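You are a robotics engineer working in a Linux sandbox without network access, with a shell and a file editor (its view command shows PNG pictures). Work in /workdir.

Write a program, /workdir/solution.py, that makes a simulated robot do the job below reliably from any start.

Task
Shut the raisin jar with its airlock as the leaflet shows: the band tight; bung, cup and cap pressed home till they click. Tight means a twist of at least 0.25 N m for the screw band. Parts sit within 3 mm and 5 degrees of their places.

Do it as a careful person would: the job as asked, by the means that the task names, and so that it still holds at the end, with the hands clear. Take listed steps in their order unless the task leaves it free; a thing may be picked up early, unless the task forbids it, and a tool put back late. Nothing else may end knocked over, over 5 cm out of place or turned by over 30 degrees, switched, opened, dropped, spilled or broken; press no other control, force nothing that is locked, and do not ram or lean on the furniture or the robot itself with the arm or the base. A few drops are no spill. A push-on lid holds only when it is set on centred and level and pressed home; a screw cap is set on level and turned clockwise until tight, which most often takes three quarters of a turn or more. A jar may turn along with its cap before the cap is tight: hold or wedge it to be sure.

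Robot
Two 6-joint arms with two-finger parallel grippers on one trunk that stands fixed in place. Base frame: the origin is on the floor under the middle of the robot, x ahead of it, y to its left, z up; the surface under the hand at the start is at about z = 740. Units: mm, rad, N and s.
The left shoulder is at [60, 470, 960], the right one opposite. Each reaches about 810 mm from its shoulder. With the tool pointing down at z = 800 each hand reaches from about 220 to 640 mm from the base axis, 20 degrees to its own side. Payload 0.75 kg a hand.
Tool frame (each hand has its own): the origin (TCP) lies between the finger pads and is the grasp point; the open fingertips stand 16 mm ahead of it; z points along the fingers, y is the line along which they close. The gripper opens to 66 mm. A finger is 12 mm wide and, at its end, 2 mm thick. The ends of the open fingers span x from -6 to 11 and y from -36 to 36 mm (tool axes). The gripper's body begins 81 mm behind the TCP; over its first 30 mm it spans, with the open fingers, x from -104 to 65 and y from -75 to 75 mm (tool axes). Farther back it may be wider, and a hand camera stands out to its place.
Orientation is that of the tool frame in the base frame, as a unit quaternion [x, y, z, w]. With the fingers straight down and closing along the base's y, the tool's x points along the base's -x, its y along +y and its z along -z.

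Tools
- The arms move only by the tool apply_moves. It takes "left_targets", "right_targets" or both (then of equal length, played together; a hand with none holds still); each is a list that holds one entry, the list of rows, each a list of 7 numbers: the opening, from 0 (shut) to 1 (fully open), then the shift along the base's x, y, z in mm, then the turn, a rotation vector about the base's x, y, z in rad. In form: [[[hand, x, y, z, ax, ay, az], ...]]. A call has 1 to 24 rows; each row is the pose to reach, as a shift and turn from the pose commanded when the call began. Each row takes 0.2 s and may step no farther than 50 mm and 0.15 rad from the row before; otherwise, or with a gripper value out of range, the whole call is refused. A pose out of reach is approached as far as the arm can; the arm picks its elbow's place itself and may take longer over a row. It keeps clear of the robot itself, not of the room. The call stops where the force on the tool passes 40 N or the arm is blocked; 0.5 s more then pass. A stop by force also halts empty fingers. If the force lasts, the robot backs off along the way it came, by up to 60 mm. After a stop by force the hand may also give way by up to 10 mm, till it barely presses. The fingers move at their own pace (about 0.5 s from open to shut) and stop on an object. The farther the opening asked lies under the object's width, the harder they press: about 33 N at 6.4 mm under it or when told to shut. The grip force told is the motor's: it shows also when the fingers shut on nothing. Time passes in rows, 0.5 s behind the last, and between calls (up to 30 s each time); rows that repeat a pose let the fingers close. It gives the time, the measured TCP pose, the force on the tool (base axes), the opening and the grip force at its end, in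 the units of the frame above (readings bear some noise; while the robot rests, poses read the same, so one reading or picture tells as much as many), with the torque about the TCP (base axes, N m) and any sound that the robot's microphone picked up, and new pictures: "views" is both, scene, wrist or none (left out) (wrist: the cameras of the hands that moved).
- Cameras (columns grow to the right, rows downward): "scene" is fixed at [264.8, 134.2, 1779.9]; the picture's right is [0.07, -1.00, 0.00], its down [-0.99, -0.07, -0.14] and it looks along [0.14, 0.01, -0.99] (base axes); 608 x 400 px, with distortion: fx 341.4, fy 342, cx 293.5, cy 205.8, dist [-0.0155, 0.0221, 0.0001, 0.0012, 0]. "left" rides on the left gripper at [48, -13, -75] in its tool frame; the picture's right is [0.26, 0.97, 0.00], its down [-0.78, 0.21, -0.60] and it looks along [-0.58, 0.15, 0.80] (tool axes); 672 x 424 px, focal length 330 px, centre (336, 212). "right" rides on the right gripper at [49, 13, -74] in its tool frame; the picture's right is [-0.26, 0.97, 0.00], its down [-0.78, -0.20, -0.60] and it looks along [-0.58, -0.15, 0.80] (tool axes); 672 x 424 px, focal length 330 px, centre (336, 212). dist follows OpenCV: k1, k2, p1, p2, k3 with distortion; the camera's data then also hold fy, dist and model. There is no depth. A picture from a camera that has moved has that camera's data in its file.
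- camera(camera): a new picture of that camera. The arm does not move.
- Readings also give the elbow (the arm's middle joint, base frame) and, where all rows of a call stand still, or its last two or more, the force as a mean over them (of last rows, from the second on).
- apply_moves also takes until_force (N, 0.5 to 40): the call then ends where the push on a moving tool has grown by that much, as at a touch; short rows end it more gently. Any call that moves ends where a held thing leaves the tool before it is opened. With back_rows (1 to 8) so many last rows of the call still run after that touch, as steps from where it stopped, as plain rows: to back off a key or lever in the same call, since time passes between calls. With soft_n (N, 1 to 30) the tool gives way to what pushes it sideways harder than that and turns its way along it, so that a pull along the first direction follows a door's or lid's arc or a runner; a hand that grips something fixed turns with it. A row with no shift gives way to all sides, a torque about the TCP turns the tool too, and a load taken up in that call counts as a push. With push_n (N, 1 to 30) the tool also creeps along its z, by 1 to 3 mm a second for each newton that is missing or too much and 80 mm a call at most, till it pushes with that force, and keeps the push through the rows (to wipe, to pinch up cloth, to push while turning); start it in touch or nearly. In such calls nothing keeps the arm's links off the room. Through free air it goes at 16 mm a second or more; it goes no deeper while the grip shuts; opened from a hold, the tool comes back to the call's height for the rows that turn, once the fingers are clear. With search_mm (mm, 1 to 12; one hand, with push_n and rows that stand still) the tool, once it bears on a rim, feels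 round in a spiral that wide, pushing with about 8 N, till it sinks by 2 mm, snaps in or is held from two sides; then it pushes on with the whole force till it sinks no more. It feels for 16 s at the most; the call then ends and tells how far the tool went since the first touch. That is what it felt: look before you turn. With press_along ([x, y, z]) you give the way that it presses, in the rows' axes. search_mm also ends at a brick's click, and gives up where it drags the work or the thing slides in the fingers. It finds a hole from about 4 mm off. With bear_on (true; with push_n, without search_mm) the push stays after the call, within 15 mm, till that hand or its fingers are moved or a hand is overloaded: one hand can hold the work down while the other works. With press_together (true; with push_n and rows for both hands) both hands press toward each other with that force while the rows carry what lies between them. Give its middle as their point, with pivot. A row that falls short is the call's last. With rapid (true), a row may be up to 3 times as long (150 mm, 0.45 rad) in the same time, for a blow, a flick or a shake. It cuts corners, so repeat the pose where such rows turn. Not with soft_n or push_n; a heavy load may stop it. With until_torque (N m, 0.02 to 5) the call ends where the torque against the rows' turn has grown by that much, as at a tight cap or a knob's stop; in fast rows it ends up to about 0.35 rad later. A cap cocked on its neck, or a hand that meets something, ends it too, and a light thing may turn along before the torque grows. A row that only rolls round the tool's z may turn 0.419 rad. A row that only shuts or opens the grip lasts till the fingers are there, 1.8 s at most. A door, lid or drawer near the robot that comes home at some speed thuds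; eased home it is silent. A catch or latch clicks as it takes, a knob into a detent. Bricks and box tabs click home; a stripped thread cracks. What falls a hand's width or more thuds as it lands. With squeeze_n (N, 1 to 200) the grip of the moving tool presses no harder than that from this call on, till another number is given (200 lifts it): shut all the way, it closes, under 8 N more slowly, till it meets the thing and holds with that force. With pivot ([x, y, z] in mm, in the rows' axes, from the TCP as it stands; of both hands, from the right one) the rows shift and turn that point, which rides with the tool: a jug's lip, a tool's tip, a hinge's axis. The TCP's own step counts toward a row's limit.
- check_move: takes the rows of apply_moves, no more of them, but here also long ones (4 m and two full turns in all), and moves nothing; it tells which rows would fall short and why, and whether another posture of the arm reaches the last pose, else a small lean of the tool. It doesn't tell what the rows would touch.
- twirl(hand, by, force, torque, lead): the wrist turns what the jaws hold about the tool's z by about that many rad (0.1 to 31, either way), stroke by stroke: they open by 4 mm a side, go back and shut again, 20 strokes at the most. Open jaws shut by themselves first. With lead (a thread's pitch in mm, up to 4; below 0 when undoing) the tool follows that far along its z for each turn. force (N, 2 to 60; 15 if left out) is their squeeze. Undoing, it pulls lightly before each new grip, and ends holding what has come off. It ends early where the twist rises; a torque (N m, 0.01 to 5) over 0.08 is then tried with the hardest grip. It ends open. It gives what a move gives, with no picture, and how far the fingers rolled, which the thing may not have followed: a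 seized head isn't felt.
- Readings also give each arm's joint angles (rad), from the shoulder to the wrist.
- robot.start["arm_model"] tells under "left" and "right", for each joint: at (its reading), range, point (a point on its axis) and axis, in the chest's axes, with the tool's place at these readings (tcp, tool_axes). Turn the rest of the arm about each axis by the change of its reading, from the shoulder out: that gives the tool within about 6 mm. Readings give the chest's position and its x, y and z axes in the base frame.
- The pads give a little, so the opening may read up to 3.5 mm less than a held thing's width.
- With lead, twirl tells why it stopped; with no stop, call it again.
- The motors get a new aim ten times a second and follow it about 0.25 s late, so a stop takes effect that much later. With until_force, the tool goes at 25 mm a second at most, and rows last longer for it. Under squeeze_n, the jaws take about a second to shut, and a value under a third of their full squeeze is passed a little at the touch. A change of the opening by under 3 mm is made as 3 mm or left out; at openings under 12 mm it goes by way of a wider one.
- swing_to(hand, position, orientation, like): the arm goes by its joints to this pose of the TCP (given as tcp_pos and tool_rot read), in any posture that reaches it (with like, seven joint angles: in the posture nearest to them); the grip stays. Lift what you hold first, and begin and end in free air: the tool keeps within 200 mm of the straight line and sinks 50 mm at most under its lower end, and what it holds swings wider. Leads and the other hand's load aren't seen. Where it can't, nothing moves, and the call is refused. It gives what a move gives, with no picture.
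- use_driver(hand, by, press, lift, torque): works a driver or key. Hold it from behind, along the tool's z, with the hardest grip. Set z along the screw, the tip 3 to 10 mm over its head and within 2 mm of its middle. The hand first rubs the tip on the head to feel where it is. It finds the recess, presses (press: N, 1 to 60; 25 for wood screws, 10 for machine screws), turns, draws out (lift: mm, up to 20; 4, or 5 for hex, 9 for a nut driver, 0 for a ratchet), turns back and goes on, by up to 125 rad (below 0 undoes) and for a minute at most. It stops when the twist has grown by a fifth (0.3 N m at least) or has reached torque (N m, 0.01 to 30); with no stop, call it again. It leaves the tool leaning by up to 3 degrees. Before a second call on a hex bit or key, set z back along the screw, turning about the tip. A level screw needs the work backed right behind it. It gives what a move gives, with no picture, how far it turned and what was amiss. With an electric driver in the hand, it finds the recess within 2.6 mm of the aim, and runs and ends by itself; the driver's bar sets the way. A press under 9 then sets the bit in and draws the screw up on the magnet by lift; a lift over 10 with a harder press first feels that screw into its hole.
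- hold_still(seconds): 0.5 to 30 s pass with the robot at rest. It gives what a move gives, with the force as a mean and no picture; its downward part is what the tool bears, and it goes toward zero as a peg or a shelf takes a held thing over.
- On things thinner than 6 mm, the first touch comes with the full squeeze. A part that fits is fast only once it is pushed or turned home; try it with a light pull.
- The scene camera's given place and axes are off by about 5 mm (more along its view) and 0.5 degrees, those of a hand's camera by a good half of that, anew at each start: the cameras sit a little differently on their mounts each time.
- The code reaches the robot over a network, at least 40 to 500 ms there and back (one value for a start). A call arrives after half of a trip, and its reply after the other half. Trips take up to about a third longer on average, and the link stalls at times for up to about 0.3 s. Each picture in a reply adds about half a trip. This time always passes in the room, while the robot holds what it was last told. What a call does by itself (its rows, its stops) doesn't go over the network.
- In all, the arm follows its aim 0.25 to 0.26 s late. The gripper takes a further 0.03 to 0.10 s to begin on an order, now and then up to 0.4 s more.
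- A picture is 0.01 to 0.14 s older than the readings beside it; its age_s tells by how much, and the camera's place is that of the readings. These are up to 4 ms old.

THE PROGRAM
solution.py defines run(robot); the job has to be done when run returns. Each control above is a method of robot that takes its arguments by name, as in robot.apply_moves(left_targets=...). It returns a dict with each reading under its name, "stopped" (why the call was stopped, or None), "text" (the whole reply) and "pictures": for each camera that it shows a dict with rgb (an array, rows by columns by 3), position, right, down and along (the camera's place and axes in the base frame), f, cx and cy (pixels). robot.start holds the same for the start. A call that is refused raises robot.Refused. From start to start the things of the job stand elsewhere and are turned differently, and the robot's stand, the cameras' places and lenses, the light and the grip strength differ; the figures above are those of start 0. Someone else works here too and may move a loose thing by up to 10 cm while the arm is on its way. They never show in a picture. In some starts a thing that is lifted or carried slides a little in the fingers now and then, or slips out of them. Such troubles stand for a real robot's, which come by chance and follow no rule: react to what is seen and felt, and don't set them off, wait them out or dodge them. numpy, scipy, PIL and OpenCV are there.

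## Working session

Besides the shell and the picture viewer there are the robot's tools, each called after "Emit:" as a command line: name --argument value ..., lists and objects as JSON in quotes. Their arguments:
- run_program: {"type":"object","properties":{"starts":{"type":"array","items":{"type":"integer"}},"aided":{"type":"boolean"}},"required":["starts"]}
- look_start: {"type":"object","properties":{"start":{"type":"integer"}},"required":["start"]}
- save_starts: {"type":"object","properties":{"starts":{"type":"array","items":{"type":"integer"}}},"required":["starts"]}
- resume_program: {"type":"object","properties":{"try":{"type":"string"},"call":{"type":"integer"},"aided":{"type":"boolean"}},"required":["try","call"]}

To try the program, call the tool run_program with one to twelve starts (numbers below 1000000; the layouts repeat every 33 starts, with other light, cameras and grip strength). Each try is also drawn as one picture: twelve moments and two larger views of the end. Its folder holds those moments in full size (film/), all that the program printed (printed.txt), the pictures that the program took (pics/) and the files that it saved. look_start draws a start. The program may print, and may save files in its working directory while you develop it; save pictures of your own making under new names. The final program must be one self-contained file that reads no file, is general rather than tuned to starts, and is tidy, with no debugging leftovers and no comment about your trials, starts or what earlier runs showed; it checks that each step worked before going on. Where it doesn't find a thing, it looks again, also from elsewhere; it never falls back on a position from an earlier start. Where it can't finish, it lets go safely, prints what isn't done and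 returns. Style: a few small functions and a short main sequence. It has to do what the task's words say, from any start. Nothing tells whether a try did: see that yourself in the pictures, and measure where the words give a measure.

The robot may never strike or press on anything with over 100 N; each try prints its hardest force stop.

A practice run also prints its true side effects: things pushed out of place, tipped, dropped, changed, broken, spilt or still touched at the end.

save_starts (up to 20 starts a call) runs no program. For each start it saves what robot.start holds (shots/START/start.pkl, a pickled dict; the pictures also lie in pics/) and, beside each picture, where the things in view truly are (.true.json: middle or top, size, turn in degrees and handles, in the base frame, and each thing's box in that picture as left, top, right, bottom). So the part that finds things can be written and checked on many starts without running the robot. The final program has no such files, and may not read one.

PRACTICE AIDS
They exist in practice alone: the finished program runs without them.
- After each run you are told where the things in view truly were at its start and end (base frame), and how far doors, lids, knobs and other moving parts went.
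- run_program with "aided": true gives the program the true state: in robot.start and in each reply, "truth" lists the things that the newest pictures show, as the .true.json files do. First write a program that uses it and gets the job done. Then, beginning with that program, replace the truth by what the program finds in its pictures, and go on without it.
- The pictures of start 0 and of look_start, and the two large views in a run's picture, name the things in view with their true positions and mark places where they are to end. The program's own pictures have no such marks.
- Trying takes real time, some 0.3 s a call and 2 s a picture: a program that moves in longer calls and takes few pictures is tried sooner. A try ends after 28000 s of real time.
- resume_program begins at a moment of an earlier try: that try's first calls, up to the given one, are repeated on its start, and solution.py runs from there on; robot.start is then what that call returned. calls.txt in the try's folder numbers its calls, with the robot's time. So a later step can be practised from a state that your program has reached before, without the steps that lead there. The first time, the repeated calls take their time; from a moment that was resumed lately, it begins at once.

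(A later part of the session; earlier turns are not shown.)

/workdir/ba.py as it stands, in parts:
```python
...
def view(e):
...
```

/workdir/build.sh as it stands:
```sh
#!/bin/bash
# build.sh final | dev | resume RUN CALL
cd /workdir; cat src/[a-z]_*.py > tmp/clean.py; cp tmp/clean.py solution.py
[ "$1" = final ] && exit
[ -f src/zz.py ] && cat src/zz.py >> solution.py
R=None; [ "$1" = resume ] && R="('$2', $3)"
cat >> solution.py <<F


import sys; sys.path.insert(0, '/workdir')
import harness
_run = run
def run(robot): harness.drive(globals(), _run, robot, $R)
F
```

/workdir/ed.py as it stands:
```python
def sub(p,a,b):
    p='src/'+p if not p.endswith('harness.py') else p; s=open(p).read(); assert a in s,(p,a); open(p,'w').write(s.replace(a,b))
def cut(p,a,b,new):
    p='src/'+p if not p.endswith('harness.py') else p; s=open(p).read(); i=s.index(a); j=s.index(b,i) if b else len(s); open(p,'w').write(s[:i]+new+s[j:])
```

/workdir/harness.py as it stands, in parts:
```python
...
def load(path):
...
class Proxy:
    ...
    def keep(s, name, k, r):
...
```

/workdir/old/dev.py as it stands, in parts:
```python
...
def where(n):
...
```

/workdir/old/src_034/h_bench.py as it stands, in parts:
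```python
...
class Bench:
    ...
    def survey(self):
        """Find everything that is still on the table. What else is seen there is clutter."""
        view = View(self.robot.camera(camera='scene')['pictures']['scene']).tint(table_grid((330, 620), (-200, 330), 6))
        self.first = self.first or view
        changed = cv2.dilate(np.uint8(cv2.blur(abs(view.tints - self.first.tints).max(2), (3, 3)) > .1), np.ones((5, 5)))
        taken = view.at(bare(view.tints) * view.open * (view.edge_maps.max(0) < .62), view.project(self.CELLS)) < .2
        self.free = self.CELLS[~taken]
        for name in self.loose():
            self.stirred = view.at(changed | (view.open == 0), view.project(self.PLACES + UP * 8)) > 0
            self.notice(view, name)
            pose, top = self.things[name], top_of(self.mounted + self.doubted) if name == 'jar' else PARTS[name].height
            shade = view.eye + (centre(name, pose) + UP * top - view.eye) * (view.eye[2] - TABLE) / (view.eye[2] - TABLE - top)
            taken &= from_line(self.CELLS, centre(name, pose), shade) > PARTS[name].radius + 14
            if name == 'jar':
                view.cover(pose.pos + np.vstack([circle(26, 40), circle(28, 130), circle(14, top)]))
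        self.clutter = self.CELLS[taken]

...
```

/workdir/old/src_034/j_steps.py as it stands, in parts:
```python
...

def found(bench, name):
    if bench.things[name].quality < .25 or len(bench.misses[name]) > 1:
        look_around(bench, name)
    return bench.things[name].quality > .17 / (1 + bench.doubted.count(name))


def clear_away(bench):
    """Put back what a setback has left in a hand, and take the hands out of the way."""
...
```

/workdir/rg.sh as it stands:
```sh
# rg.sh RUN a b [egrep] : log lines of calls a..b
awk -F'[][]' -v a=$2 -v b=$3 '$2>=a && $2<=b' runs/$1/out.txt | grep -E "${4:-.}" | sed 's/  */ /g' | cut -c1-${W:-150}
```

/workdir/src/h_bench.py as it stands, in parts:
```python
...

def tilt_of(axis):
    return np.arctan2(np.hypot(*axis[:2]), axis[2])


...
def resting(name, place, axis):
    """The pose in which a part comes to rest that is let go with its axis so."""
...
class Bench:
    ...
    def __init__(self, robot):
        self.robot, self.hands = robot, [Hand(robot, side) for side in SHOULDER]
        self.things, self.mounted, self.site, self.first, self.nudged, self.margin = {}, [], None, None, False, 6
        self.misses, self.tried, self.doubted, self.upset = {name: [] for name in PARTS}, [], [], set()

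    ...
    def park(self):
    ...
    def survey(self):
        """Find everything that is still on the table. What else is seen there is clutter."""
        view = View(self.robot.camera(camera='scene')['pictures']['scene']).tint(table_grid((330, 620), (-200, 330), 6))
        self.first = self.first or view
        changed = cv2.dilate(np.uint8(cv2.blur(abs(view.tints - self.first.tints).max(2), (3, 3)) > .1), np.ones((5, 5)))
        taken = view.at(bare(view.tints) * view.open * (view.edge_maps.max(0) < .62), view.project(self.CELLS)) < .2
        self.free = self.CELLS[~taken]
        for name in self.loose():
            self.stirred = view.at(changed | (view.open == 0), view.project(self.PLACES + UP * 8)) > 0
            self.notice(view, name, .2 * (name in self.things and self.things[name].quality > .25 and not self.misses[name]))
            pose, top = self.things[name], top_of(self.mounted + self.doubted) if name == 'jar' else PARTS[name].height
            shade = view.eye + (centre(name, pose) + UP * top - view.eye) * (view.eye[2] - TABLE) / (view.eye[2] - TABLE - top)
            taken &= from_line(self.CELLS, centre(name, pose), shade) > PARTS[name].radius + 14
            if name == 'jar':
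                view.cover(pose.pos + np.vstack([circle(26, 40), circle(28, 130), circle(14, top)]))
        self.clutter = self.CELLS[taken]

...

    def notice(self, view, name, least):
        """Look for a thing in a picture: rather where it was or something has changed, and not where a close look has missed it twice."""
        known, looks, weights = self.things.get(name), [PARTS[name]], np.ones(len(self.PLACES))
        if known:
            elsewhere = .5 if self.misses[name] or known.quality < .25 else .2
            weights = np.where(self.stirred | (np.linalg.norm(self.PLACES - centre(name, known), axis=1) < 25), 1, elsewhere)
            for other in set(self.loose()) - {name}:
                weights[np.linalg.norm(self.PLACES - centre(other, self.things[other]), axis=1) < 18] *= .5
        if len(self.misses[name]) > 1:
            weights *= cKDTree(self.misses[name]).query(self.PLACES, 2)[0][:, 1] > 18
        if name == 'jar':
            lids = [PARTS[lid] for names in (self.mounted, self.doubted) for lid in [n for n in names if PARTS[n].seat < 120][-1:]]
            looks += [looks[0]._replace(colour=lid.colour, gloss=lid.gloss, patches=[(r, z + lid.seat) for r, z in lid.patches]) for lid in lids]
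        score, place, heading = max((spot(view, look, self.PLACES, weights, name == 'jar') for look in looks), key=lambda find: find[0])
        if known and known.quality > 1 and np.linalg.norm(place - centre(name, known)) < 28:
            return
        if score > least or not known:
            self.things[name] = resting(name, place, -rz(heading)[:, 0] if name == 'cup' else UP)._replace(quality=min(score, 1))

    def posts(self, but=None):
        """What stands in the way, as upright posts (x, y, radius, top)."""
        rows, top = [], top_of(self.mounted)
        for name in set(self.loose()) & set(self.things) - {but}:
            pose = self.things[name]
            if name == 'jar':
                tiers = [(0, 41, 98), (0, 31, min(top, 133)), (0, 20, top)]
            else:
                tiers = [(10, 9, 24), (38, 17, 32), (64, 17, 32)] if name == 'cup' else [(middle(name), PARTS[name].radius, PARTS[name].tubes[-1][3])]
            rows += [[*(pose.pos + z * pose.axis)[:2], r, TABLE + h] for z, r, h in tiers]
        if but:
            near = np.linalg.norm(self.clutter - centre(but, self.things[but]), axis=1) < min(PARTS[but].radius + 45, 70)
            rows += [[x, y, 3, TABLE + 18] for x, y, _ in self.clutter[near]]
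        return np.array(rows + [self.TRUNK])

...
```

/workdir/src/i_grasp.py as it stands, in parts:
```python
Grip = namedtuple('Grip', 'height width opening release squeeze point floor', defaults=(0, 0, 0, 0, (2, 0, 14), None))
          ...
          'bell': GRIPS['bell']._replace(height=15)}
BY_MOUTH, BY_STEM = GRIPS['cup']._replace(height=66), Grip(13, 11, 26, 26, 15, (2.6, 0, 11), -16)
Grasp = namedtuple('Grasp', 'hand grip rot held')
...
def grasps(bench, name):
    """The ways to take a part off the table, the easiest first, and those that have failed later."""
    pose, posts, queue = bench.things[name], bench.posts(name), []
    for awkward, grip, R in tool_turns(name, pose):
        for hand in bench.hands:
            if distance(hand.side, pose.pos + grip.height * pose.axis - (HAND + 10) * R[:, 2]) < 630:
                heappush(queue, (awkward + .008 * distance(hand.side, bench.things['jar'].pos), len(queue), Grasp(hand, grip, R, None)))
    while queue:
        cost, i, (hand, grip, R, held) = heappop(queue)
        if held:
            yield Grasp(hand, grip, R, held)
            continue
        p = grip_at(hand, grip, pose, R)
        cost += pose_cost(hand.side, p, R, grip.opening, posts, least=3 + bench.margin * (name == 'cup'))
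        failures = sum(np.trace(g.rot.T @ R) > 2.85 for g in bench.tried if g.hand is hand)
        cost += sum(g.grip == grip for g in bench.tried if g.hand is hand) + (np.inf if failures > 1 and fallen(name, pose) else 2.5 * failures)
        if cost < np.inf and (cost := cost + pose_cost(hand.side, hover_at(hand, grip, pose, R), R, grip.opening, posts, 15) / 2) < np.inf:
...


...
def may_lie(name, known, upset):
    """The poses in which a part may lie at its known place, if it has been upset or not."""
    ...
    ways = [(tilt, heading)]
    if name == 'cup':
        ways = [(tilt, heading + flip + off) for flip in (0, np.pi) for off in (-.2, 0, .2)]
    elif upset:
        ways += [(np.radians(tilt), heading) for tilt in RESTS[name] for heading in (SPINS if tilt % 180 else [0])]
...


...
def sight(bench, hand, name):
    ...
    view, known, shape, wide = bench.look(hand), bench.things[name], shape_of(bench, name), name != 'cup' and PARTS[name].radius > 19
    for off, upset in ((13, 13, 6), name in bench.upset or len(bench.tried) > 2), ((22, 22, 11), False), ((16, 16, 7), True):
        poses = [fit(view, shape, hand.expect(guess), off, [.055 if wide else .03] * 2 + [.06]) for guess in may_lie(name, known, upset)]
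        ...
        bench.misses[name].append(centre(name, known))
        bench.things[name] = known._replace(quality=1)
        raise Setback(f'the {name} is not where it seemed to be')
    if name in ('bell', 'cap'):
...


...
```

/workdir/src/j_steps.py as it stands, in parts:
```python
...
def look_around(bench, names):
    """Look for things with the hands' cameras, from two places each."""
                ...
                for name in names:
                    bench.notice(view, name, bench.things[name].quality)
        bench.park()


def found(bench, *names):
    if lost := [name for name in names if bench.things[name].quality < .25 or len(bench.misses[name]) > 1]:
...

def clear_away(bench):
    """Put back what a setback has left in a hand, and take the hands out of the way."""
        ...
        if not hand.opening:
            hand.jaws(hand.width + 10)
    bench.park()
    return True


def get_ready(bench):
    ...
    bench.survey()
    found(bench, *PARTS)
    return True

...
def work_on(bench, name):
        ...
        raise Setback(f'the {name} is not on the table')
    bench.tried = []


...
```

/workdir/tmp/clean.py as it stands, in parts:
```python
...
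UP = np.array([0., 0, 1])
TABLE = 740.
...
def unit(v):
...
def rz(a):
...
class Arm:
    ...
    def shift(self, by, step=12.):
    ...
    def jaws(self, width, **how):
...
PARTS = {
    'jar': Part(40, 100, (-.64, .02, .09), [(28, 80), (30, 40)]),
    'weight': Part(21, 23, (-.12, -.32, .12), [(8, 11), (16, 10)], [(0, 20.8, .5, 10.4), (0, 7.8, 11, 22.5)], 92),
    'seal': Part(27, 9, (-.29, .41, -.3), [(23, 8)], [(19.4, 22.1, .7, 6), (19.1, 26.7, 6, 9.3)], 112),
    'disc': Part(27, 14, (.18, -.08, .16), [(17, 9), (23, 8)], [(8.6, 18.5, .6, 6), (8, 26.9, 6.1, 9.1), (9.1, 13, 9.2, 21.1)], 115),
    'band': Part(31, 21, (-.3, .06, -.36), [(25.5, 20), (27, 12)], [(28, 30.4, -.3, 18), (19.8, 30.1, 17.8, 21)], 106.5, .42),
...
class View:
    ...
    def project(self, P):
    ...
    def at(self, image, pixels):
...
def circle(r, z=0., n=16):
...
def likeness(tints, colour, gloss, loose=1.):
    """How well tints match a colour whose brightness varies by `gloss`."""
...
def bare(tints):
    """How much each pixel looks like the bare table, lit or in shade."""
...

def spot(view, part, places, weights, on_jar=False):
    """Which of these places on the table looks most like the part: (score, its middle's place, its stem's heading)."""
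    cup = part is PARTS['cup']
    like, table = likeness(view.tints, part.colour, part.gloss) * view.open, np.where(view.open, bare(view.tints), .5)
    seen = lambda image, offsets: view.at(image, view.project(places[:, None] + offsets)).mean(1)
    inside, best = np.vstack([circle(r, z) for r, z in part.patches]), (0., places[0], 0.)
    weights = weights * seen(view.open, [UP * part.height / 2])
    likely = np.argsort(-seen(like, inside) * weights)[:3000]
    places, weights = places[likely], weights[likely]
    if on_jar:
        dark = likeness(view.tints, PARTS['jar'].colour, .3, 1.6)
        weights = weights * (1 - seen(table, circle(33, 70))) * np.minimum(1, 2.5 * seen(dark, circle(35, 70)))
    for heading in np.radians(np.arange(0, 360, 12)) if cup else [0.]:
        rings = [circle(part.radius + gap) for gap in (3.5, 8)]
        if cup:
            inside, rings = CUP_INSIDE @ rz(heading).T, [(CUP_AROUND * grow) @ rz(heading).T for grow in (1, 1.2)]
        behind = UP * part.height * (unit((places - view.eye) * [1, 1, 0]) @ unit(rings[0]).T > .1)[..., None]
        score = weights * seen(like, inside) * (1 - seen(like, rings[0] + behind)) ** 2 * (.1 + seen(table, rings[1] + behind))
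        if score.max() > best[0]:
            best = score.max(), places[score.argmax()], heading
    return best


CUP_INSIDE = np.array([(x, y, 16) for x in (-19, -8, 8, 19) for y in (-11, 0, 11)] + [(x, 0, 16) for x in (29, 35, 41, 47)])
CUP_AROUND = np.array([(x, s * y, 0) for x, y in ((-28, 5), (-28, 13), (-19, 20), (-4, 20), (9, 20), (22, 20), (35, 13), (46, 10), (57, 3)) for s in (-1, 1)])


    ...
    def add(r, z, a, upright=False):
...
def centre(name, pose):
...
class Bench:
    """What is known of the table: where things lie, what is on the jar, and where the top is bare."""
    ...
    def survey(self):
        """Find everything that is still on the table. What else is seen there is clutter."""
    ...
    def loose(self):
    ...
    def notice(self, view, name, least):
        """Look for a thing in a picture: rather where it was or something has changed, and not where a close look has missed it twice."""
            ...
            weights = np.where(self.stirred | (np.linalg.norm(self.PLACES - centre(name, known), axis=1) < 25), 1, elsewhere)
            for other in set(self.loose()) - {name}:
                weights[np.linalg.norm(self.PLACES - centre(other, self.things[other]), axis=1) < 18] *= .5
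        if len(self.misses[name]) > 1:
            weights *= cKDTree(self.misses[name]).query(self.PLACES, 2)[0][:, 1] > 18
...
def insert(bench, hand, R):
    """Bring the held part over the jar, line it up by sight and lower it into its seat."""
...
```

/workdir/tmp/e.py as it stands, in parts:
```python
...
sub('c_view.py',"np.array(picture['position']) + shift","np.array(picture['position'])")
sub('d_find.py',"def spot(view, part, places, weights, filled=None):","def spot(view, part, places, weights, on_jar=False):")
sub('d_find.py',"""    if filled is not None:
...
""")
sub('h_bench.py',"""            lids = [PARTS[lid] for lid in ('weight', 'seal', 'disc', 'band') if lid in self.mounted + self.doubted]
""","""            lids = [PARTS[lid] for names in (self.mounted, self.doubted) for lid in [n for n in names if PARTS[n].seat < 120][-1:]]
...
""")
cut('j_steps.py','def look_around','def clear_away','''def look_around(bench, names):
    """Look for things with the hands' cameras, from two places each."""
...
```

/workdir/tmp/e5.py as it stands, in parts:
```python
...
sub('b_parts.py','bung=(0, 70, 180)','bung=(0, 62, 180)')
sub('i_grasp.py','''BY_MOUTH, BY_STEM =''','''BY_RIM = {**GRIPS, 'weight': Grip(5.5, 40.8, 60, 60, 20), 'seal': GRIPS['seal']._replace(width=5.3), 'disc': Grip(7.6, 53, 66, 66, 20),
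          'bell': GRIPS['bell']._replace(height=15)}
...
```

View /workdir/tmp/s.png

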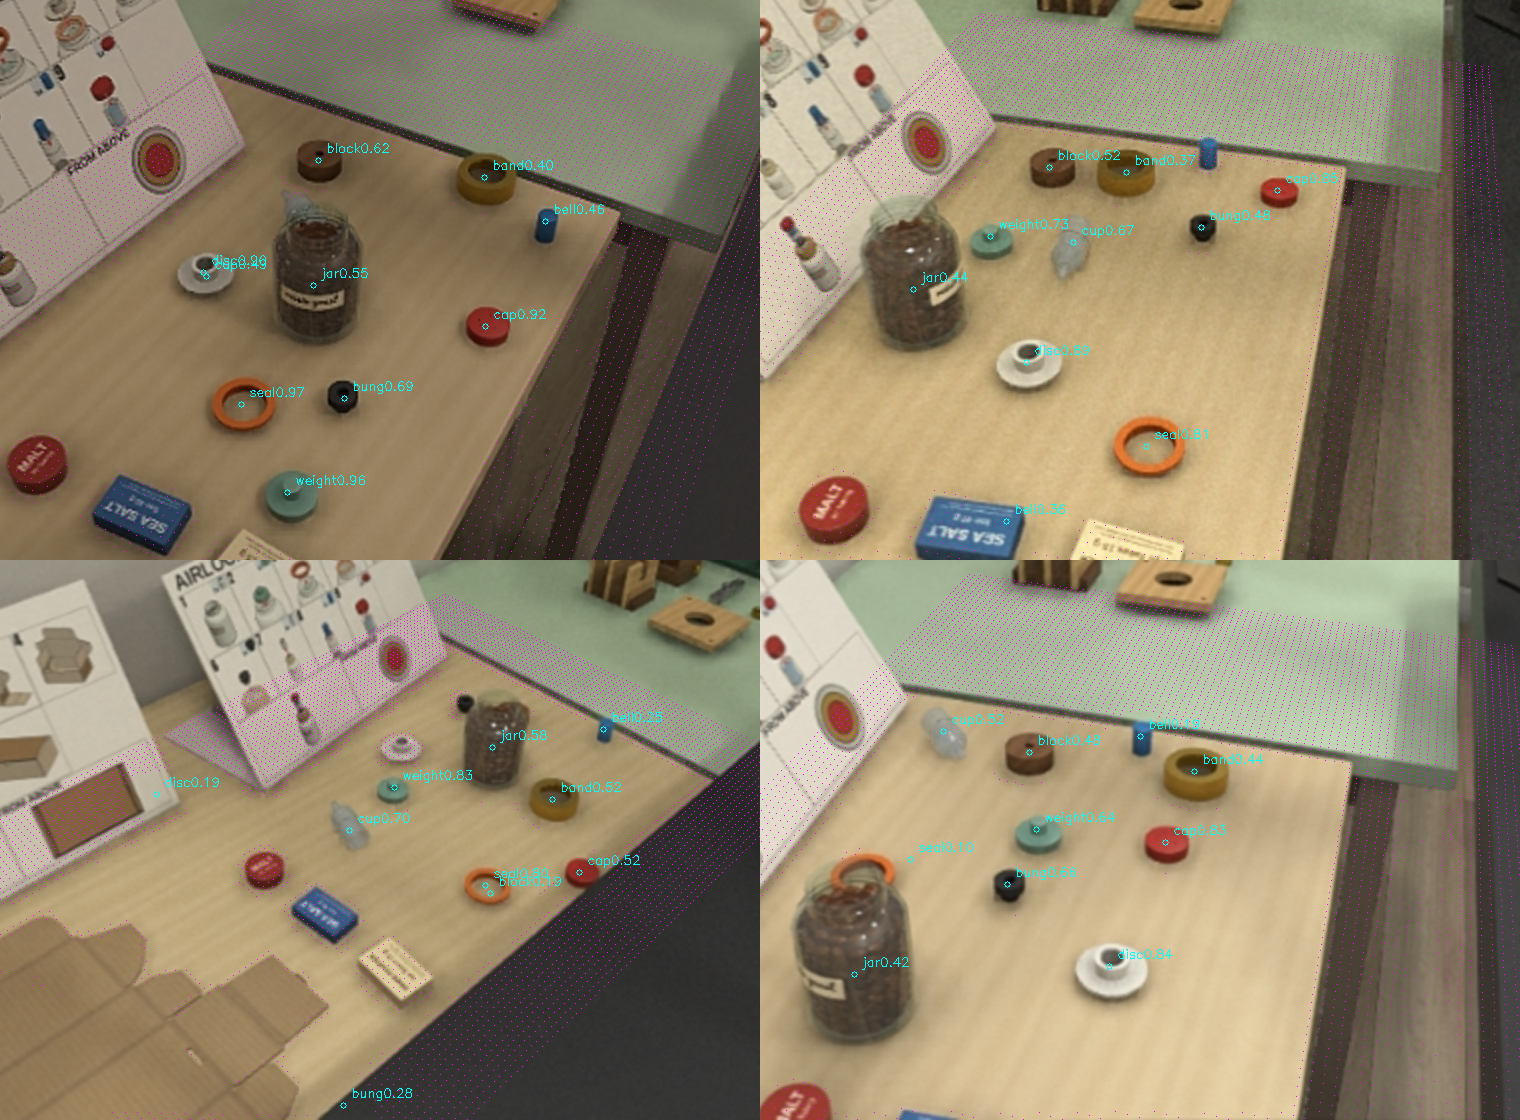

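```bash
cd /workdir && bash rg.sh 041_start31 569 582 | cut -c1-200; python3 pic.py 041_start31:574,577,581 3 .75
```

```text
[569] survey jar:0.41(15) cup:0.63(17) bell:0.28(475) cap:0.94(4) block:0.60(3) <jar 480,250 z740-858 yaw114 tilt0> <band 480,250 z846-867 yaw119 tilt
[569] SET_ASIDE cup
[569] PICK cup 13 right q [0.54, 1.4, 0.62, 0.95, 0.36, -2.35] tilt 54 yz -43 skew -15
[573] settle err [ 0.7 -0.7 1.9] 0.3deg
[574] fit cup r13 [649.4 -28. 750.5] d [ 0.7 -2.2 -4.9] ax [0.54, -0.84, 0.01] q0.19 <cup 673,-64 z740-772 yaw135 tilt90>
[574] fit cup r13 [636.5 -36.2 750.8] d [-4.1 -3.9 -4.6] ax [0.7, -0.71, 0.02] q0.45 <cup 673,-64 z740-772 yaw135 tilt90>
[574] fit cup r13 [633.9 -34. 750. ] d [ 0. 6.2 -5.5] ax [0.8, -0.6, -0.0] q0.25 <cup 673,-64 z740-772 yaw135 tilt90>
[574] fit cup r13 [ 700.3 -118.9 754. ] d [-4.3 -5.2 -2.9] ax [-0.53, 0.85, -0.02] q0.23 <cup 673,-64 z740-772 yaw135 tilt90>
[574] fit cup r13 [ 709.5 -104.9 751.1] d [-3.3 2.4 -5.7] ax [-0.71, 0.7, -0.02] q0.39 <cup 673,-64 z740-772 yaw135 tilt90>
[574] fit cup r13 [711.8 -98.1 752.2] d [-7.7 1.3 -4.6] ax [-0.83, 0.56, -0.0] q0.19 <cup 673,-64 z740-772 yaw135 tilt90>
[574] LEARN sight post [-2.8 -2. -2.7 0.8 0.8] bias [ 0.1 -0. 0.2 -1.3 0.7 -0.2] [-5.6 0.8 1. ]
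[575] settle err [-0.2 -0.4 0.4] 0.3deg
[576] fit cup r4 [637.8 -35.7 751.4] d [1.3 0.5 0.6] ax [0.7, -0.71, 0.03] q0.41 <cup 673,-64 z740-772 yaw135 tilt90>
[580] ADV reach_for by [ 14.1 16.8 -15.3] left 0.0 at [639.9 -50.2 760.1]
[581] fit cup r1.5 [637.3 -35.2 752.4] d [-0.5 0.5 1. ] ax [0.7, -0.71, 0.03] q0.09 <cup 683,-55 z733-779 yaw44 tilt90>
[581] SETBACK the cup is no longer there
ok
```

View /workdir/tmp/s.png

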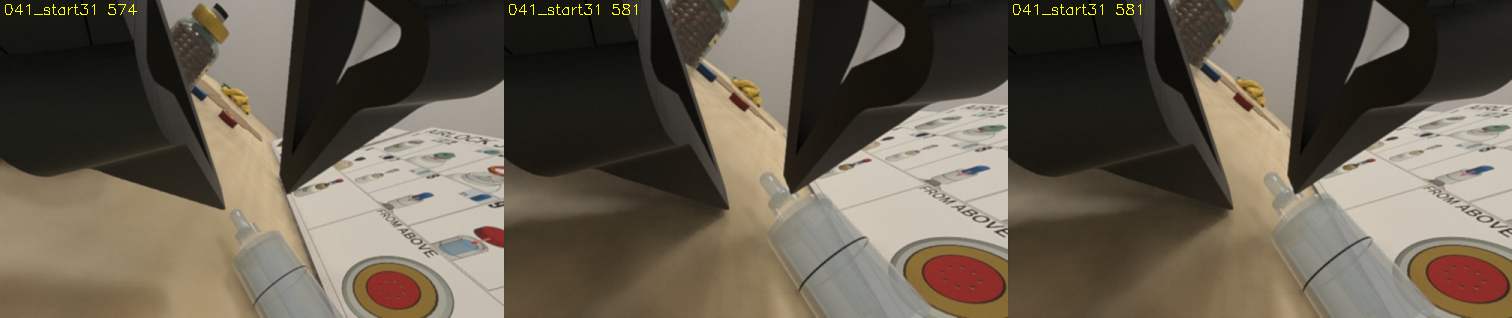

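```bash
cd /workdir && for f in runs/0{25,26,30,31,32,35,41}*/out.txt; do awk -v f=${f:5:12} '/PICK cup/{p=$0; sub(/.*PICK cup/,"",p); on=(p ~ /^ (13|66)/)} on&&/SETBACK|  held/{s=$0; sub(/^\[[0-9]*\] */,"",s); print f, p, "=>", substr(s,1,60); on=0}' $f; done | cut -c1-175; cat dry.py | head -50; grep -n "^31\|^ *31" tmp/dry9.txt | cut -c1-400
```

```text
025_start35/  13 left q [-0.7, 1.38, 0.52, 0.31, 0.61, -0.48] tilt 39 yz 0 skew 0 => SETBACK the fingers met something by the cup
025_start35/  13 left q [-0.58, 1.33, 0.68, -0.59, 0.43, 0.13] tilt 46 yz -25 skew 0 => held [12.6  0.   3.3] [-44.6  -0.   36. ] 13.7
025_start48/  66 right q [0.51, 1.38, 0.61, 0.69, 0.35, -1.41] tilt 51 yz -24 skew -15 => SETBACK the fingers met something by the cup
025_start48/  66 right q [0.51, 1.38, 0.61, 0.69, 0.35, -1.41] tilt 51 yz -24 skew -15 => SETBACK the fingers met something by the cup
025_start48/  66 right q [0.51, 1.38, 0.61, 0.69, 0.35, -1.41] tilt 51 yz -24 skew -15 => SETBACK the fingers met something by the cup
025_start48/  66 right q [0.51, 1.38, 0.61, 0.69, 0.35, -1.41] tilt 51 yz -24 skew -15 => SETBACK the fingers met something by the cup
025_start48/  66 right q [0.51, 1.38, 0.61, 0.69, 0.35, -1.41] tilt 51 yz -24 skew -15 => SETBACK the cup lies another way
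025_start48/  13 right q [0.51, 1.35, 0.59, 0.27, 0.52, -1.13] tilt 40 yz -25 skew 0 => SETBACK the cup lies another way
025_start48/  66 right q [0.56, 1.4, 0.53, 0.11, 0.43, -0.78] tilt 45 yz -24 skew -15 => SETBACK the fingers met something by the cup
025_start48/  66 right q [0.56, 1.4, 0.53, 0.11, 0.43, -0.78] tilt 45 yz -24 skew -15 => SETBACK the fingers met something by the cup
025_start48/  66 right q [0.56, 1.4, 0.53, 0.11, 0.43, -0.78] tilt 45 yz -24 skew -15 => SETBACK the fingers met something by the cup
025_start48/  66 right q [0.56, 1.4, 0.53, 0.11, 0.43, -0.78] tilt 45 yz -24 skew -15 => SETBACK the fingers met something by the cup
025_start48/  66 right q [0.56, 1.4, 0.53, 0.11, 0.43, -0.78] tilt 45 yz -24 skew -15 => held [-53.4   0.   48.6] [ 49.1  -0.  -29.5] 31.9
025_start64/  13 right q [0.53, 1.38, 0.57, 0.59, 0.51, -1.99] tilt 46 yz -38 skew -15 => SETBACK the fingers met something by the cup
025_start64/  13 right q [0.53, 1.38, 0.57, 0.59, 0.51, -1.99] tilt 46 yz -38 skew -15 => SETBACK the fingers met something by the cup
025_start64/  13 right q [0.54, 1.36, 0.6, 0.6, 0.49, -2.0] tilt 46 yz -38 skew -15 => SETBACK the fingers met something by the cup
025_start64/  13 right q [0.53, 1.38, 0.57, 0.59, 0.51, -1.99] tilt 46 yz -38 skew -15 => SETBACK the fingers met something by the cup
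025_start64/  13 right q [0.53, 1.38, 0.57, 0.59, 0.51, -1.99] tilt 46 yz -38 skew -15 => SETBACK the fingers met something by the cup
025_start64/  13 right q [0.53, 1.38, 0.57, 0.59, 0.51, -1.99] tilt 46 yz -38 skew -15 => SETBACK the fingers met something by the cup
025_start64/  13 right q [0.53, 1.38, 0.57, 0.59, 0.51, -1.99] tilt 46 yz -38 skew -15 => SETBACK the fingers met something by the cup
025_start64/  13 right q [0.53, 1.38, 0.57, 0.59, 0.51, -1.99] tilt 46 yz -38 skew -15 => SETBACK the fingers met something by the cup
026_start64/  13 right q [0.53, 1.38, 0.57, 0.59, 0.51, -1.99] tilt 46 yz -38 skew -15 => SETBACK the fingers met something by the cup
026_start64/  13 right q [0.58, 1.37, 0.57, 0.23, 0.47, 1.25] tilt 43 yz 39 skew -0 => SETBACK the fingers met something by the cup
026_start64/  13 right q [0.58, 1.38, 0.55, 0.22, 0.48, 1.26] tilt 43 yz 39 skew -0 => SETBACK the fingers met something by the cup
026_start64/  13 right q [0.59, 1.37, 0.57, 0.22, 0.46, -1.88] tilt 43 yz -39 skew 0 => SETBACK the fingers met something by the cup
026_start64/  13 right q [0.58, 1.4, 0.51, 0.22, 0.5, 1.26] tilt 43 yz 39 skew -0 => SETBACK the fingers met something by the cup
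026_start64/  13 right q [0.59, 1.39, 0.52, 0.21, 0.49, -1.86] tilt 43 yz -39 skew 0 => SETBACK the fingers met something by the cup
026_start64/  13 right q [0.58, 1.4, 0.51, 0.22, 0.5, 1.26] tilt 43 yz 39 skew -0 => SETBACK the fingers met something by the cup
026_start64/  13 right q [0.53, 1.37, 0.67, 1.02, 0.35, -2.43] tilt 54 yz -43 skew -15 => SETBACK the fingers met something by the cup
030_start59/  13 left q [-0.63, 1.39, 0.62, -0.77, 0.35, -0.63] tilt 52 yz -45 skew -0 => SETBACK the cup is no longer there
030_start59/  13 left q [-0.62, 1.38, 0.64, -0.8, 0.35, -0.6] tilt 52 yz -45 skew -0 => held [18.2  0.  13.8] [-57.3  -0.    0. ] 14.1
030_start62/  13 left q [-1.02, 1.28, 0.69, 0.43, 0.65, 0.63] tilt 35 yz 32 skew -0 => held [-9.8  0.  13. ] [56.7 -0.  -8.2] 14.0
030_start64/  13 right q [0.57, 1.37, 0.58, 0.25, 0.46, 1.23] tilt 43 yz 39 skew -0 => SETBACK the cup is no longer there
030_start64/  13 right q [0.59, 1.38, 0.55, 0.21, 0.48, -1.6] tilt 43 yz -38 skew -15 => SETBACK the fingers met something by the cup
030_start64/  13 right q [0.53, 1.39, 0.63, 0.97, 0.36, -2.37] tilt 54 yz -43 skew -15 => SETBACK the fingers met something by the cup
030_start64/  13 right q [0.54, 1.39, 0.64, 0.98, 0.35, -2.38] tilt 54 yz -43 skew -15 => SETBACK the fingers met something by the cup
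030_start64/  13 right q [0.68, 1.4, 0.62, -0.84, 0.32, -0.79] tilt 53 yz -45 skew -0 => SETBACK the fingers met something by the cup
030_start64/  13 right q [0.54, 1.4, 0.6, 0.84, 0.39, -2.5] tilt 52 yz -45 skew -0 => SETBACK the fingers met something by the cup
030_start64/  13 right q [0.68, 1.38, 0.64, -0.87, 0.32, -0.75] tilt 53 yz -45 skew -0 => SETBACK the fingers missed the cup
032_start64/  13 right q [0.57, 1.37, 0.58, 0.25, 0.46, 1.23] tilt 43 yz 39 skew -0 => SETBACK the cup is no longer there
032_start64/  13 right q [0.58, 1.4, 0.51, 0.22, 0.5, 1.26] tilt 43 yz 39 skew -0 => SETBACK the fingers met something by the cup
032_start64/  13 right q [0.59, 1.39, 0.52, 0.21, 0.49, -1.86] tilt 43 yz -39 skew -0 => SETBACK the cup lies another way
035_start64/  13 right q [0.58, 1.36, 0.59, 0.24, 0.45, -1.89] tilt 43 yz -39 skew -0 => held [-10.6  -0.   12.5] [57.3  0.   0.7] 14.1
035_start84/  13 right q [0.48, 1.25, 0.64, 0.08, 1.06, 0.46] tilt 12 yz 9 skew -0 => held [-12.5   0.   11.9] [56.8 -0.  -7.5] 13.6
035_start89/  13 right q [0.41, 1.29, 0.55, 0.0, 1.16, -0.01] tilt 8 yz 0 skew -0 => held [-12.1   0.   13.3] [56.8 -0.  -7.5] 14.1
035_start92/  13 left q [-0.55, 1.38, 0.64, -1.01, 0.52, -0.36] tilt 52 yz -45 skew 0 => held [17.1  0.  14.7] [-56.7  -0.   -7.9] 14.1
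041_start221  13 right q [0.33, 1.35, 0.45, 0.18, 1.2, -0.19] tilt 13 yz 8 skew 15 => held [-9.9 -0.  13.7] [56.7  0.  -8.1] 14.5
041_start31/  13 right q [0.54, 1.4, 0.62, 0.95, 0.36, -2.35] tilt 54 yz -43 skew -15 => SETBACK the cup is no longer there
041_start72/  13 left q [-0.43, 1.21, 0.78, -0.31, 0.78, -1.14] tilt 26 yz -24 skew 15 => SETBACK the cup is not where it seemed to be
041_start72/  13 left q [-0.43, 1.21, 0.78, -0.31, 0.78, -1.14] tilt 26 yz -24 skew 15 => SETBACK the cup is not where it seemed to be
041_start72/  66 left q [-0.49, 1.22, 0.72, -0.01, 0.9, -1.8] tilt 17 yz -16 skew -15 => SETBACK the cup is not where it seemed to be
041_start72/  66 left q [-0.45, 1.36, 0.42, -0.16, 1.19, 1.44] tilt 13 yz 8 skew 15 => SETBACK the cup is not where it seemed to be
041_start72/  66 left q [-0.47, 1.2, 0.8, -0.25, 0.65, -0.58] tilt 30 yz -25 skew 0 => SETBACK the cup is not where it seemed to be
041_start72/  66 left q [-0.47, 1.2, 0.8, -0.25, 0.65, -0.58] tilt 30 yz -25 skew 0 => SETBACK the cup is not where it seemed to be
041_start72/  66 left q [-0.41, 1.33, 0.62, -0.71, 0.81, 0.49] tilt 40 yz -25 skew -0 => SETBACK the cup is not where it seemed to be
"""plans every layout offline, without a robot"""
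import sys,time
from lib import *
import lib
from t13 import layout
G=lib.__dict__
def dry(s):
    t0=time.time()
    st=pickle.load(open(f'shots/{s}/start.pkl','rb')); L=layout(s)
    for k in range(34,70,33):
        pass
    rb=type('R',(),{'start':st})(); b=Bench.__new__(Bench); b.hands=[Hand(rb,sd) for sd in SHOULDER]; b.mounted=[]; b.things={}; out=[]; b.misses={n:[] for n in PARTS}
    for n,t in L.items():
        if t:
            c=np.r_[t['centre'][:2],740.]; h=np.radians(t['yaw'])
            b.things[n]=resting(n,c-14*rz(h)[:,0]*(n=="cup"),-rz(h)[:,0] if n=="cup" else UP)
    if 'jar' not in b.things: return print(s,'no jar')
    y0=L['block']['centre'][1] if L['block'] else -170; x0=L['block']['centre'][0] if L['block'] else 590; C=b.CELLS
    clutter=C[~((C[:,0]>x0-300)&(C[:,0]<x0+125)&(C[:,1]>y0-100)&(C[:,1]<y0+415))]
    b.things.setdefault('block',Pose(np.array([x0,y0,740.])))
    for n in PARTS: b.things.setdefault(n,Pose(np.array([400.,480,740])))
    def paint():
        b.clutter=clutter
    def pick_(bench,n,g):
        g.hand.held=(n,g.held); out.append(f"{n}:{g.hand.side[0]}{np.degrees(np.arccos(-g.rot[2,2])):.0f}"+(f"/h{g.grip.height}r{np.degrees(g.rot[2,1]):.0f}s{np.degrees(g.rot[:,1]@b.things[n].axis):.0f}" if n=='cup' else ''))
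    def slide_(bench,n,g,p): pick_(bench,n,g); b.things[n]=Pose(p); out.append('MOVED')
    def put_(bench,h,R,t): n,held=h.held; b.things[n]=Pose(t,R@held.axis); out.append('ASIDE')
    def ins_(bench,h,R): out[-1]+=f">{np.degrees(np.arccos(-R[2,2])):.0f}" if h.held[0]=='cup' else ''
    G.update(slide=slide_,pick=pick_,put_down=put_,insert=ins_,press=lambda *a:0,let_go=lambda *a:0)
    b.upset=set(); b.margin=6; b.site=None; b.nudged=False; b.tried=[]; paint()
    for name in FINISH:
        for _ in range(12):
            try:
                if name in b.mounted: break
                if b.site is None: bring_jar(b)
                else: mount(b,name)
            except StopIteration: pass
            except Setback as w: out.append(f'FAIL({w})'); b.mounted.append(name); b.site=b.things['jar'].pos; break
        else: out.append('LOOP'); b.mounted.append(name)
    print(s,' '.join(out),f'{time.time()-t0:.0f}s',flush=True)
for s in map(int,sys.argv[1:]): dry(s)
32:31 jar:l0! w:l24 seal:l32 band:l24 block:r32! cup:r52/h13r-45! cup:l0/h48>90 bell:r0! 23s
```

```bash
cd /workdir && python3 tmp/mkset.py && cp tmp/clean.py tmp/clean_old.py && python3 - <<'E'
from ed import *
cut('d_find.py','def spot','CUP_INSIDE =','''def spot(view, part, places, weights, on_jar=False):
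    """Which of these places on the table looks most like the part: (score, its middle's place, its stem's heading)."""
    cup = part is PARTS['cup']
    like, table = likeness(view.tints, part.colour, part.gloss) * view.open, np.where(view.open, bare(view.tints), .5)
    seen = lambda image, offsets: view.at(image, view.project(places[:, None] + offsets)).mean(1)
    inside, best = np.vstack([circle(r, z) for r, z in part.patches]), (0., places[0], 0.)
    weights = weights * seen(view.open, [UP * part.height / 2])
    likely = np.argsort(-weights * seen(like, inside) * (1 - seen(like, circle(part.radius + 12, part.height / 2, 8))) ** 2)[:3000]
    places, weights = places[likely], weights[likely]
    if on_jar:
        dark = likeness(view.tints, PARTS['jar'].colour, .3, 1.6)
        weights = weights * (1 - seen(table, circle(33, 70))) * np.minimum(1, 2.5 * seen(dark, circle(35, 70)))
    rays = unit(places - view.eye)
    for heading in np.radians(np.arange(0, 360, 12)) if cup else [0.]:
        rings = [circle(part.radius + gap) for gap in (3.5, 8)]
        if cup:
            inside, rings = CUP_INSIDE @ rz(heading).T, [(CUP_AROUND * grow) @ rz(heading).T for grow in (1, 1.2)]
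        away = rays @ unit(rings[0]).T
        near, far = (ring + UP * (part.height * (unit(rays * [1, 1, 0]) @ unit(ring).T > .1) + 3 * away)[..., None] for ring in rings)
        score = weights * seen(like, inside) * (1 - seen(like, near)) ** 2 * (1 - seen(like, far)) * (.1 + seen(table, far))
        if score.max() > best[0]:
            best = score.max(), places[score.argmax()], heading
    return best


''')
sub('h_bench.py',"""            for other in set(self.loose()) - {name}:
                weights[np.linalg.norm(self.PLACES - centre(other, self.things[other]), axis=1) < 18] *= .5
""","""        for other in set(self.loose()) & set(self.things) - {name}:
            pose = self.things[other]
            weights[np.linalg.norm(self.PLACES - centre(other, pose), axis=1) < 20] *= 1 - .85 * min(pose.quality, 1)
""")
E
./build.sh dev; cat > tmp/sv2.py <<'E'
import sys; sys.path.insert(0,'.'); sys.path.insert(0,'tmp')
import pickle,cv2,numpy as np
G={}; exec(open(sys.argv[1]).read(),G); globals().update(G)
S=pickle.load(open('tmp/scenes.pkl','rb')); R={}; seen=set()
for d in S:
    s=d['run'].split('start')[1]
    if d['on'] or s in seen: continue
    seen.add(s); b=Bench.__new__(Bench); b.things={}; b.first=None; b.misses={n:[] for n in PARTS}; b.mounted=[]; b.doubted=[]; b.absent=[]
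    b.robot=type('R',(),{'camera':lambda s,camera:{'pictures':{'scene':dict(d['pic'],rgb=cv2.imdecode(d['pic']['rgb'],1))}}})(); b.survey(); v=b.first
    for n,p in dict(b.things).items():
        t=d['truth'].get(n); at=np.array(t['centre'][:2]) if t else np.zeros(2); err=np.linalg.norm(centre(n,p)[:2]-at)
        b.misses[n]=[]; del b.things[n]; keep=Bench.PLACES; b.PLACES=keep[np.linalg.norm(keep[:,:2]-at,axis=1)>55]; b.notice(v,n,0); f=b.things[n].quality; b.things[n]=p; del b.PLACES
        R.setdefault(n,[]).append((p.quality,f,err,int(s),bool(t)))
for n,r in R.items():
    a=np.array(r); ok=a[:,2]<45
    print(n,'true',np.percentile(a[ok,0],[0,10,50]).round(2),'false',np.percentile(a[:,1],[50,90,100]).round(2),'err',np.percentile(a[ok,2],[50,100]).round(),'wrong',[f"{int(x[3])}:{x[0]:.2f}{'' if x[4] else 'a'}" for x in a[~ok]])
E
time (python3 tmp/sv2.py tmp/clean_old.py > tmp/o1 & python3 tmp/sv2.py tmp/clean.py > tmp/o2; wait); cat tmp/o1; echo; cat tmp/o2
```

```text
385 37
jar true [0.34 0.4  0.48] false [0.11 0.14 0.18] err [10. 27.] wrong []
weight true [0.56 0.66 0.85] false [0.07 0.09 0.12] err [ 9. 24.] wrong []
seal true [0.1  0.53 0.75] false [0.06 0.12 0.14] err [ 9. 43.] wrong []
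disc true [0.42 0.67 0.87] false [0.22 0.27 0.32] err [ 9. 22.] wrong ['273:0.19', '54:0.12']
band true [0.31 0.46 0.81] false [0.12 0.14 0.16] err [ 9. 23.] wrong []
bung true [0.45 0.61 0.71] false [0.12 0.24 0.33] err [ 9. 21.] wrong ['273:0.28']
cup true [0.46 0.52 0.65] false [0.34 0.45 0.5 ] err [17. 35.] wrong ['72:0.49', '202:0.49']
bell true [0.19 0.55 0.74] false [0.17 0.21 0.41] err [10. 23.] wrong ['266:0.41', '239:0.36']
cap true [0.26 0.55 0.83] false [0.22 0.29 0.32] err [10. 23.] wrong ['266:0.32']
block true [0.48 0.53 0.68] false [0.14 0.71 0.89] err [10. 30.] wrong ['273:0.19', '221:0.62a', '62:0.83a', '43:0.87a', '17:0.89a', '53:0.78a', '52:0.56a', '51:0.78a', '42:0.65a', '48:0.72a']

jar true [0.31 0.37 0.46] false [0.09 0.14 0.15] err [10. 26.] wrong []
weight true [0.55 0.65 0.84] false [0.06 0.09 0.1 ] err [ 9. 24.] wrong []
seal true [0.1  0.53 0.77] false [0.06 0.12 0.14] err [ 9. 43.] wrong []
disc true [0.4  0.63 0.84] false [0.17 0.2  0.27] err [ 9. 23.] wrong []
band true [0.31 0.48 0.8 ] false [0.11 0.13 0.15] err [ 9. 23.] wrong []
bung true [0.44 0.61 0.71] false [0.11 0.21 0.28] err [ 9. 21.] wrong ['273:0.27']
cup true [0.45 0.52 0.64] false [0.26 0.37 0.47] err [17. 35.] wrong ['72:0.43', '202:0.45']
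bell true [0.23 0.55 0.74] false [0.17 0.2  0.41] err [10. 23.] wrong ['266:0.41', '239:0.36']
cap true [0.26 0.54 0.83] false [0.24 0.32 0.34] err [ 9. 23.] wrong ['266:0.34']
block true [0.47 0.51 0.66] false [0.12 0.67 0.88] err [ 9. 23.] wrong ['273:0.13', '221:0.60a', '62:0.82a', '43:0.85a', '17:0.88a', '53:0.77a', '52:0.55a', '51:0.77a', '42:0.62a', '48:0.69a']
real	4m6.687s
user	6m59.618s
sys	0m27.934s
```

```bash
cd /workdir && python3 - <<'E'
from ed import *
cut('h_bench.py','    def notice(','    def posts(','''    def seek(self, view, name, elsewhere):
        """Where a thing seems to be. Places count less where it wasn't and nothing has changed, where another thing is, or close looks have missed it."""
        looks, weights = [PARTS[name]], np.ones(len(self.PLACES))
        for other in set(self.loose()) & set(self.things):
            pose = self.things[other]
            away = np.linalg.norm(self.PLACES - centre(other, pose), axis=1)
            if other == name:
                weights[~self.stirred & (away > 25)] *= elsewhere
            else:
                weights[away < 10 + (16 if other == 'cup' else PARTS[other].radius)] *= 1 - .85 * min(pose.quality, 1)
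        if len(self.misses[name]) > 1:
            weights *= cKDTree(self.misses[name]).query(self.PLACES, 2)[0][:, 1] > 18
        if name == 'jar':
            lids = [PARTS[lid] for names in (self.mounted, self.doubted) for lid in [n for n in names if PARTS[n].seat < 120][-1:]]
            looks += [looks[0]._replace(colour=lid.colour, gloss=lid.gloss, patches=[(r, z + lid.seat) for r, z in lid.patches]) for lid in lids]
        score, place, heading = max((spot(view, look, self.PLACES, weights, name == 'jar') for look in looks), key=lambda find: find[0])
        return resting(name, place, -rz(heading)[:, 0] if name == 'cup' else UP)._replace(quality=min(score, 1))

    def notice(self, view, name):
        """Take a thing's place from the scene picture, unless it is better known from a hand, or it is hidden there now."""
        known, pose = self.things.get(name), self.seek(view, name, .5 if self.misses[name] else .2)
        exact = known and known.quality > 1 and apart(name, known, pose) < 28
        unseen = known and known.quality > .25 and pose.quality < .2 and not self.misses[name]
        if not (exact or unseen):
            self.things[name] = pose

    def stirred_at(self, name):
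        return self.stirred[np.linalg.norm(self.PLACES - centre(name, self.things[name]), axis=1) < 8].any()

''')
sub('h_bench.py',"self.notice(view, name, .2 * (name in self.things and self.things[name].quality > .25 and not self.misses[name]))","self.notice(view, name)")
sub('h_bench.py','''def tilt_of(''','''def apart(name, a, b):
    return np.linalg.norm(centre(name, a) - centre(name, b))


def tilt_of(''')
sub('h_bench.py',"self.nudged, self.margin = {}, [], None, None, False, 6","self.nudged, self.wary = {}, [], None, None, False, True")
sub('h_bench.py',"self.misses, self.tried, self.doubted, self.upset = {name: [] for name in PARTS}, [], [], set()","self.misses, self.tried, self.doubted, self.upset, self.lost = {name: [] for name in PARTS}, [], [], set(), set()")
sub('h_bench.py',"        if but:\n","        if but and self.wary:\n")
sub('i_grasp.py',"least=3 + bench.margin * (name == 'cup')","least=9 if bench.wary and name == 'cup' else 3")
sub('i_grasp.py',"Grip(13, 11, 26, 26, 15, (2.6, 0, 11), -16)","Grip(10, 10.8, 26, 26, 15, (2.6, 0, 11), -16)")
sub('i_grasp.py',"""    if name == 'cup':
        bench.margin, bench.things[name] = 0, bench.things[name]._replace(quality=1)
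""","""    if not bench.wary:
        bench.things[name] = bench.things[name]._replace(quality=min(1, bench.things[name].quality))
    bench.wary = False
""")
sub('i_grasp.py',"((16, 16, 7), True):","((16, 16, 7), bench.stirred_at(name)):")
sub('i_grasp.py',"""        bench.things[name] = known._replace(quality=1)
""","""        bench.things[name], bench.lost = known._replace(quality=1), {name} if len(bench.misses[name]) > 1 else set()
""")
sub('j_steps.py',"""                    bench.notice(view, name, bench.things[name].quality)
        bench.park()
""","""                    known, pose = bench.things[name], bench.seek(view, name, .7)
                    if pose.quality > known.quality:
                        bench.things[name] = known._replace(quality=pose.quality) if known.quality > .25 and apart(name, known, pose) < 40 else pose
        bench.park()
    bench.lost = set()
""")
cut('j_steps.py','def found','def clear_away','''def found(bench, name):
    if lost := bench.lost | ({name} if bench.things[name].quality < .25 else set()):
        look_around(bench, lost)
    return bench.things[name].quality > .17 / (1 + bench.doubted.count(name))


''')
sub('j_steps.py',"""    found(bench, *PARTS)
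""","""    if unsure := [name for name in PARTS if bench.things[name].quality < (.25 if name in ('jar', 'band') else .48)]:
        look_around(bench, unsure)
""")
sub('j_steps.py',"""            hand.jaws(hand.width + 10)
""","""            hand.jaws(hand.width + 10)
        if hand.pos[2] < TABLE + 50:
            hand.shift(-30 * hand.rot[:, 2])
""")
sub('j_steps.py',"    bench.tried = []\n","    bench.tried, bench.wary = [], True\n")
E
sed -i 's/b.margin=6/b.wary=True/' dry.py; ./build.sh dev; grep -n "margin\|notice" src/*.py | cut -c1-120; cat dry.sh
```

```text
src/h_bench.py:96:            self.notice(view, name)
src/h_bench.py:143:    def notice(self, view, name):
(timeout 550 python3 dry.py $(seq 0 2 32) > tmp/d0.txt 2>&1 & timeout 550 python3 dry.py $(seq 1 2 32) > tmp/d1.txt 2>&1; wait); sort -n tmp/d0.txt tmp/d1.txt | sed -E 's/weight/w/g; s/ ASIDE/!/g; s/ MOVED/!/g; s/ [a-z]*:[lr](0|8|16)( |$)/\2/g; s/ [a-z]*:[lr](0|8|16)( |$)/\2/g; s/ [a-z]*:[lr](0|8|16)( |$)/\2/g; s/r-?0s/s/g; s/s-?0//g'
```

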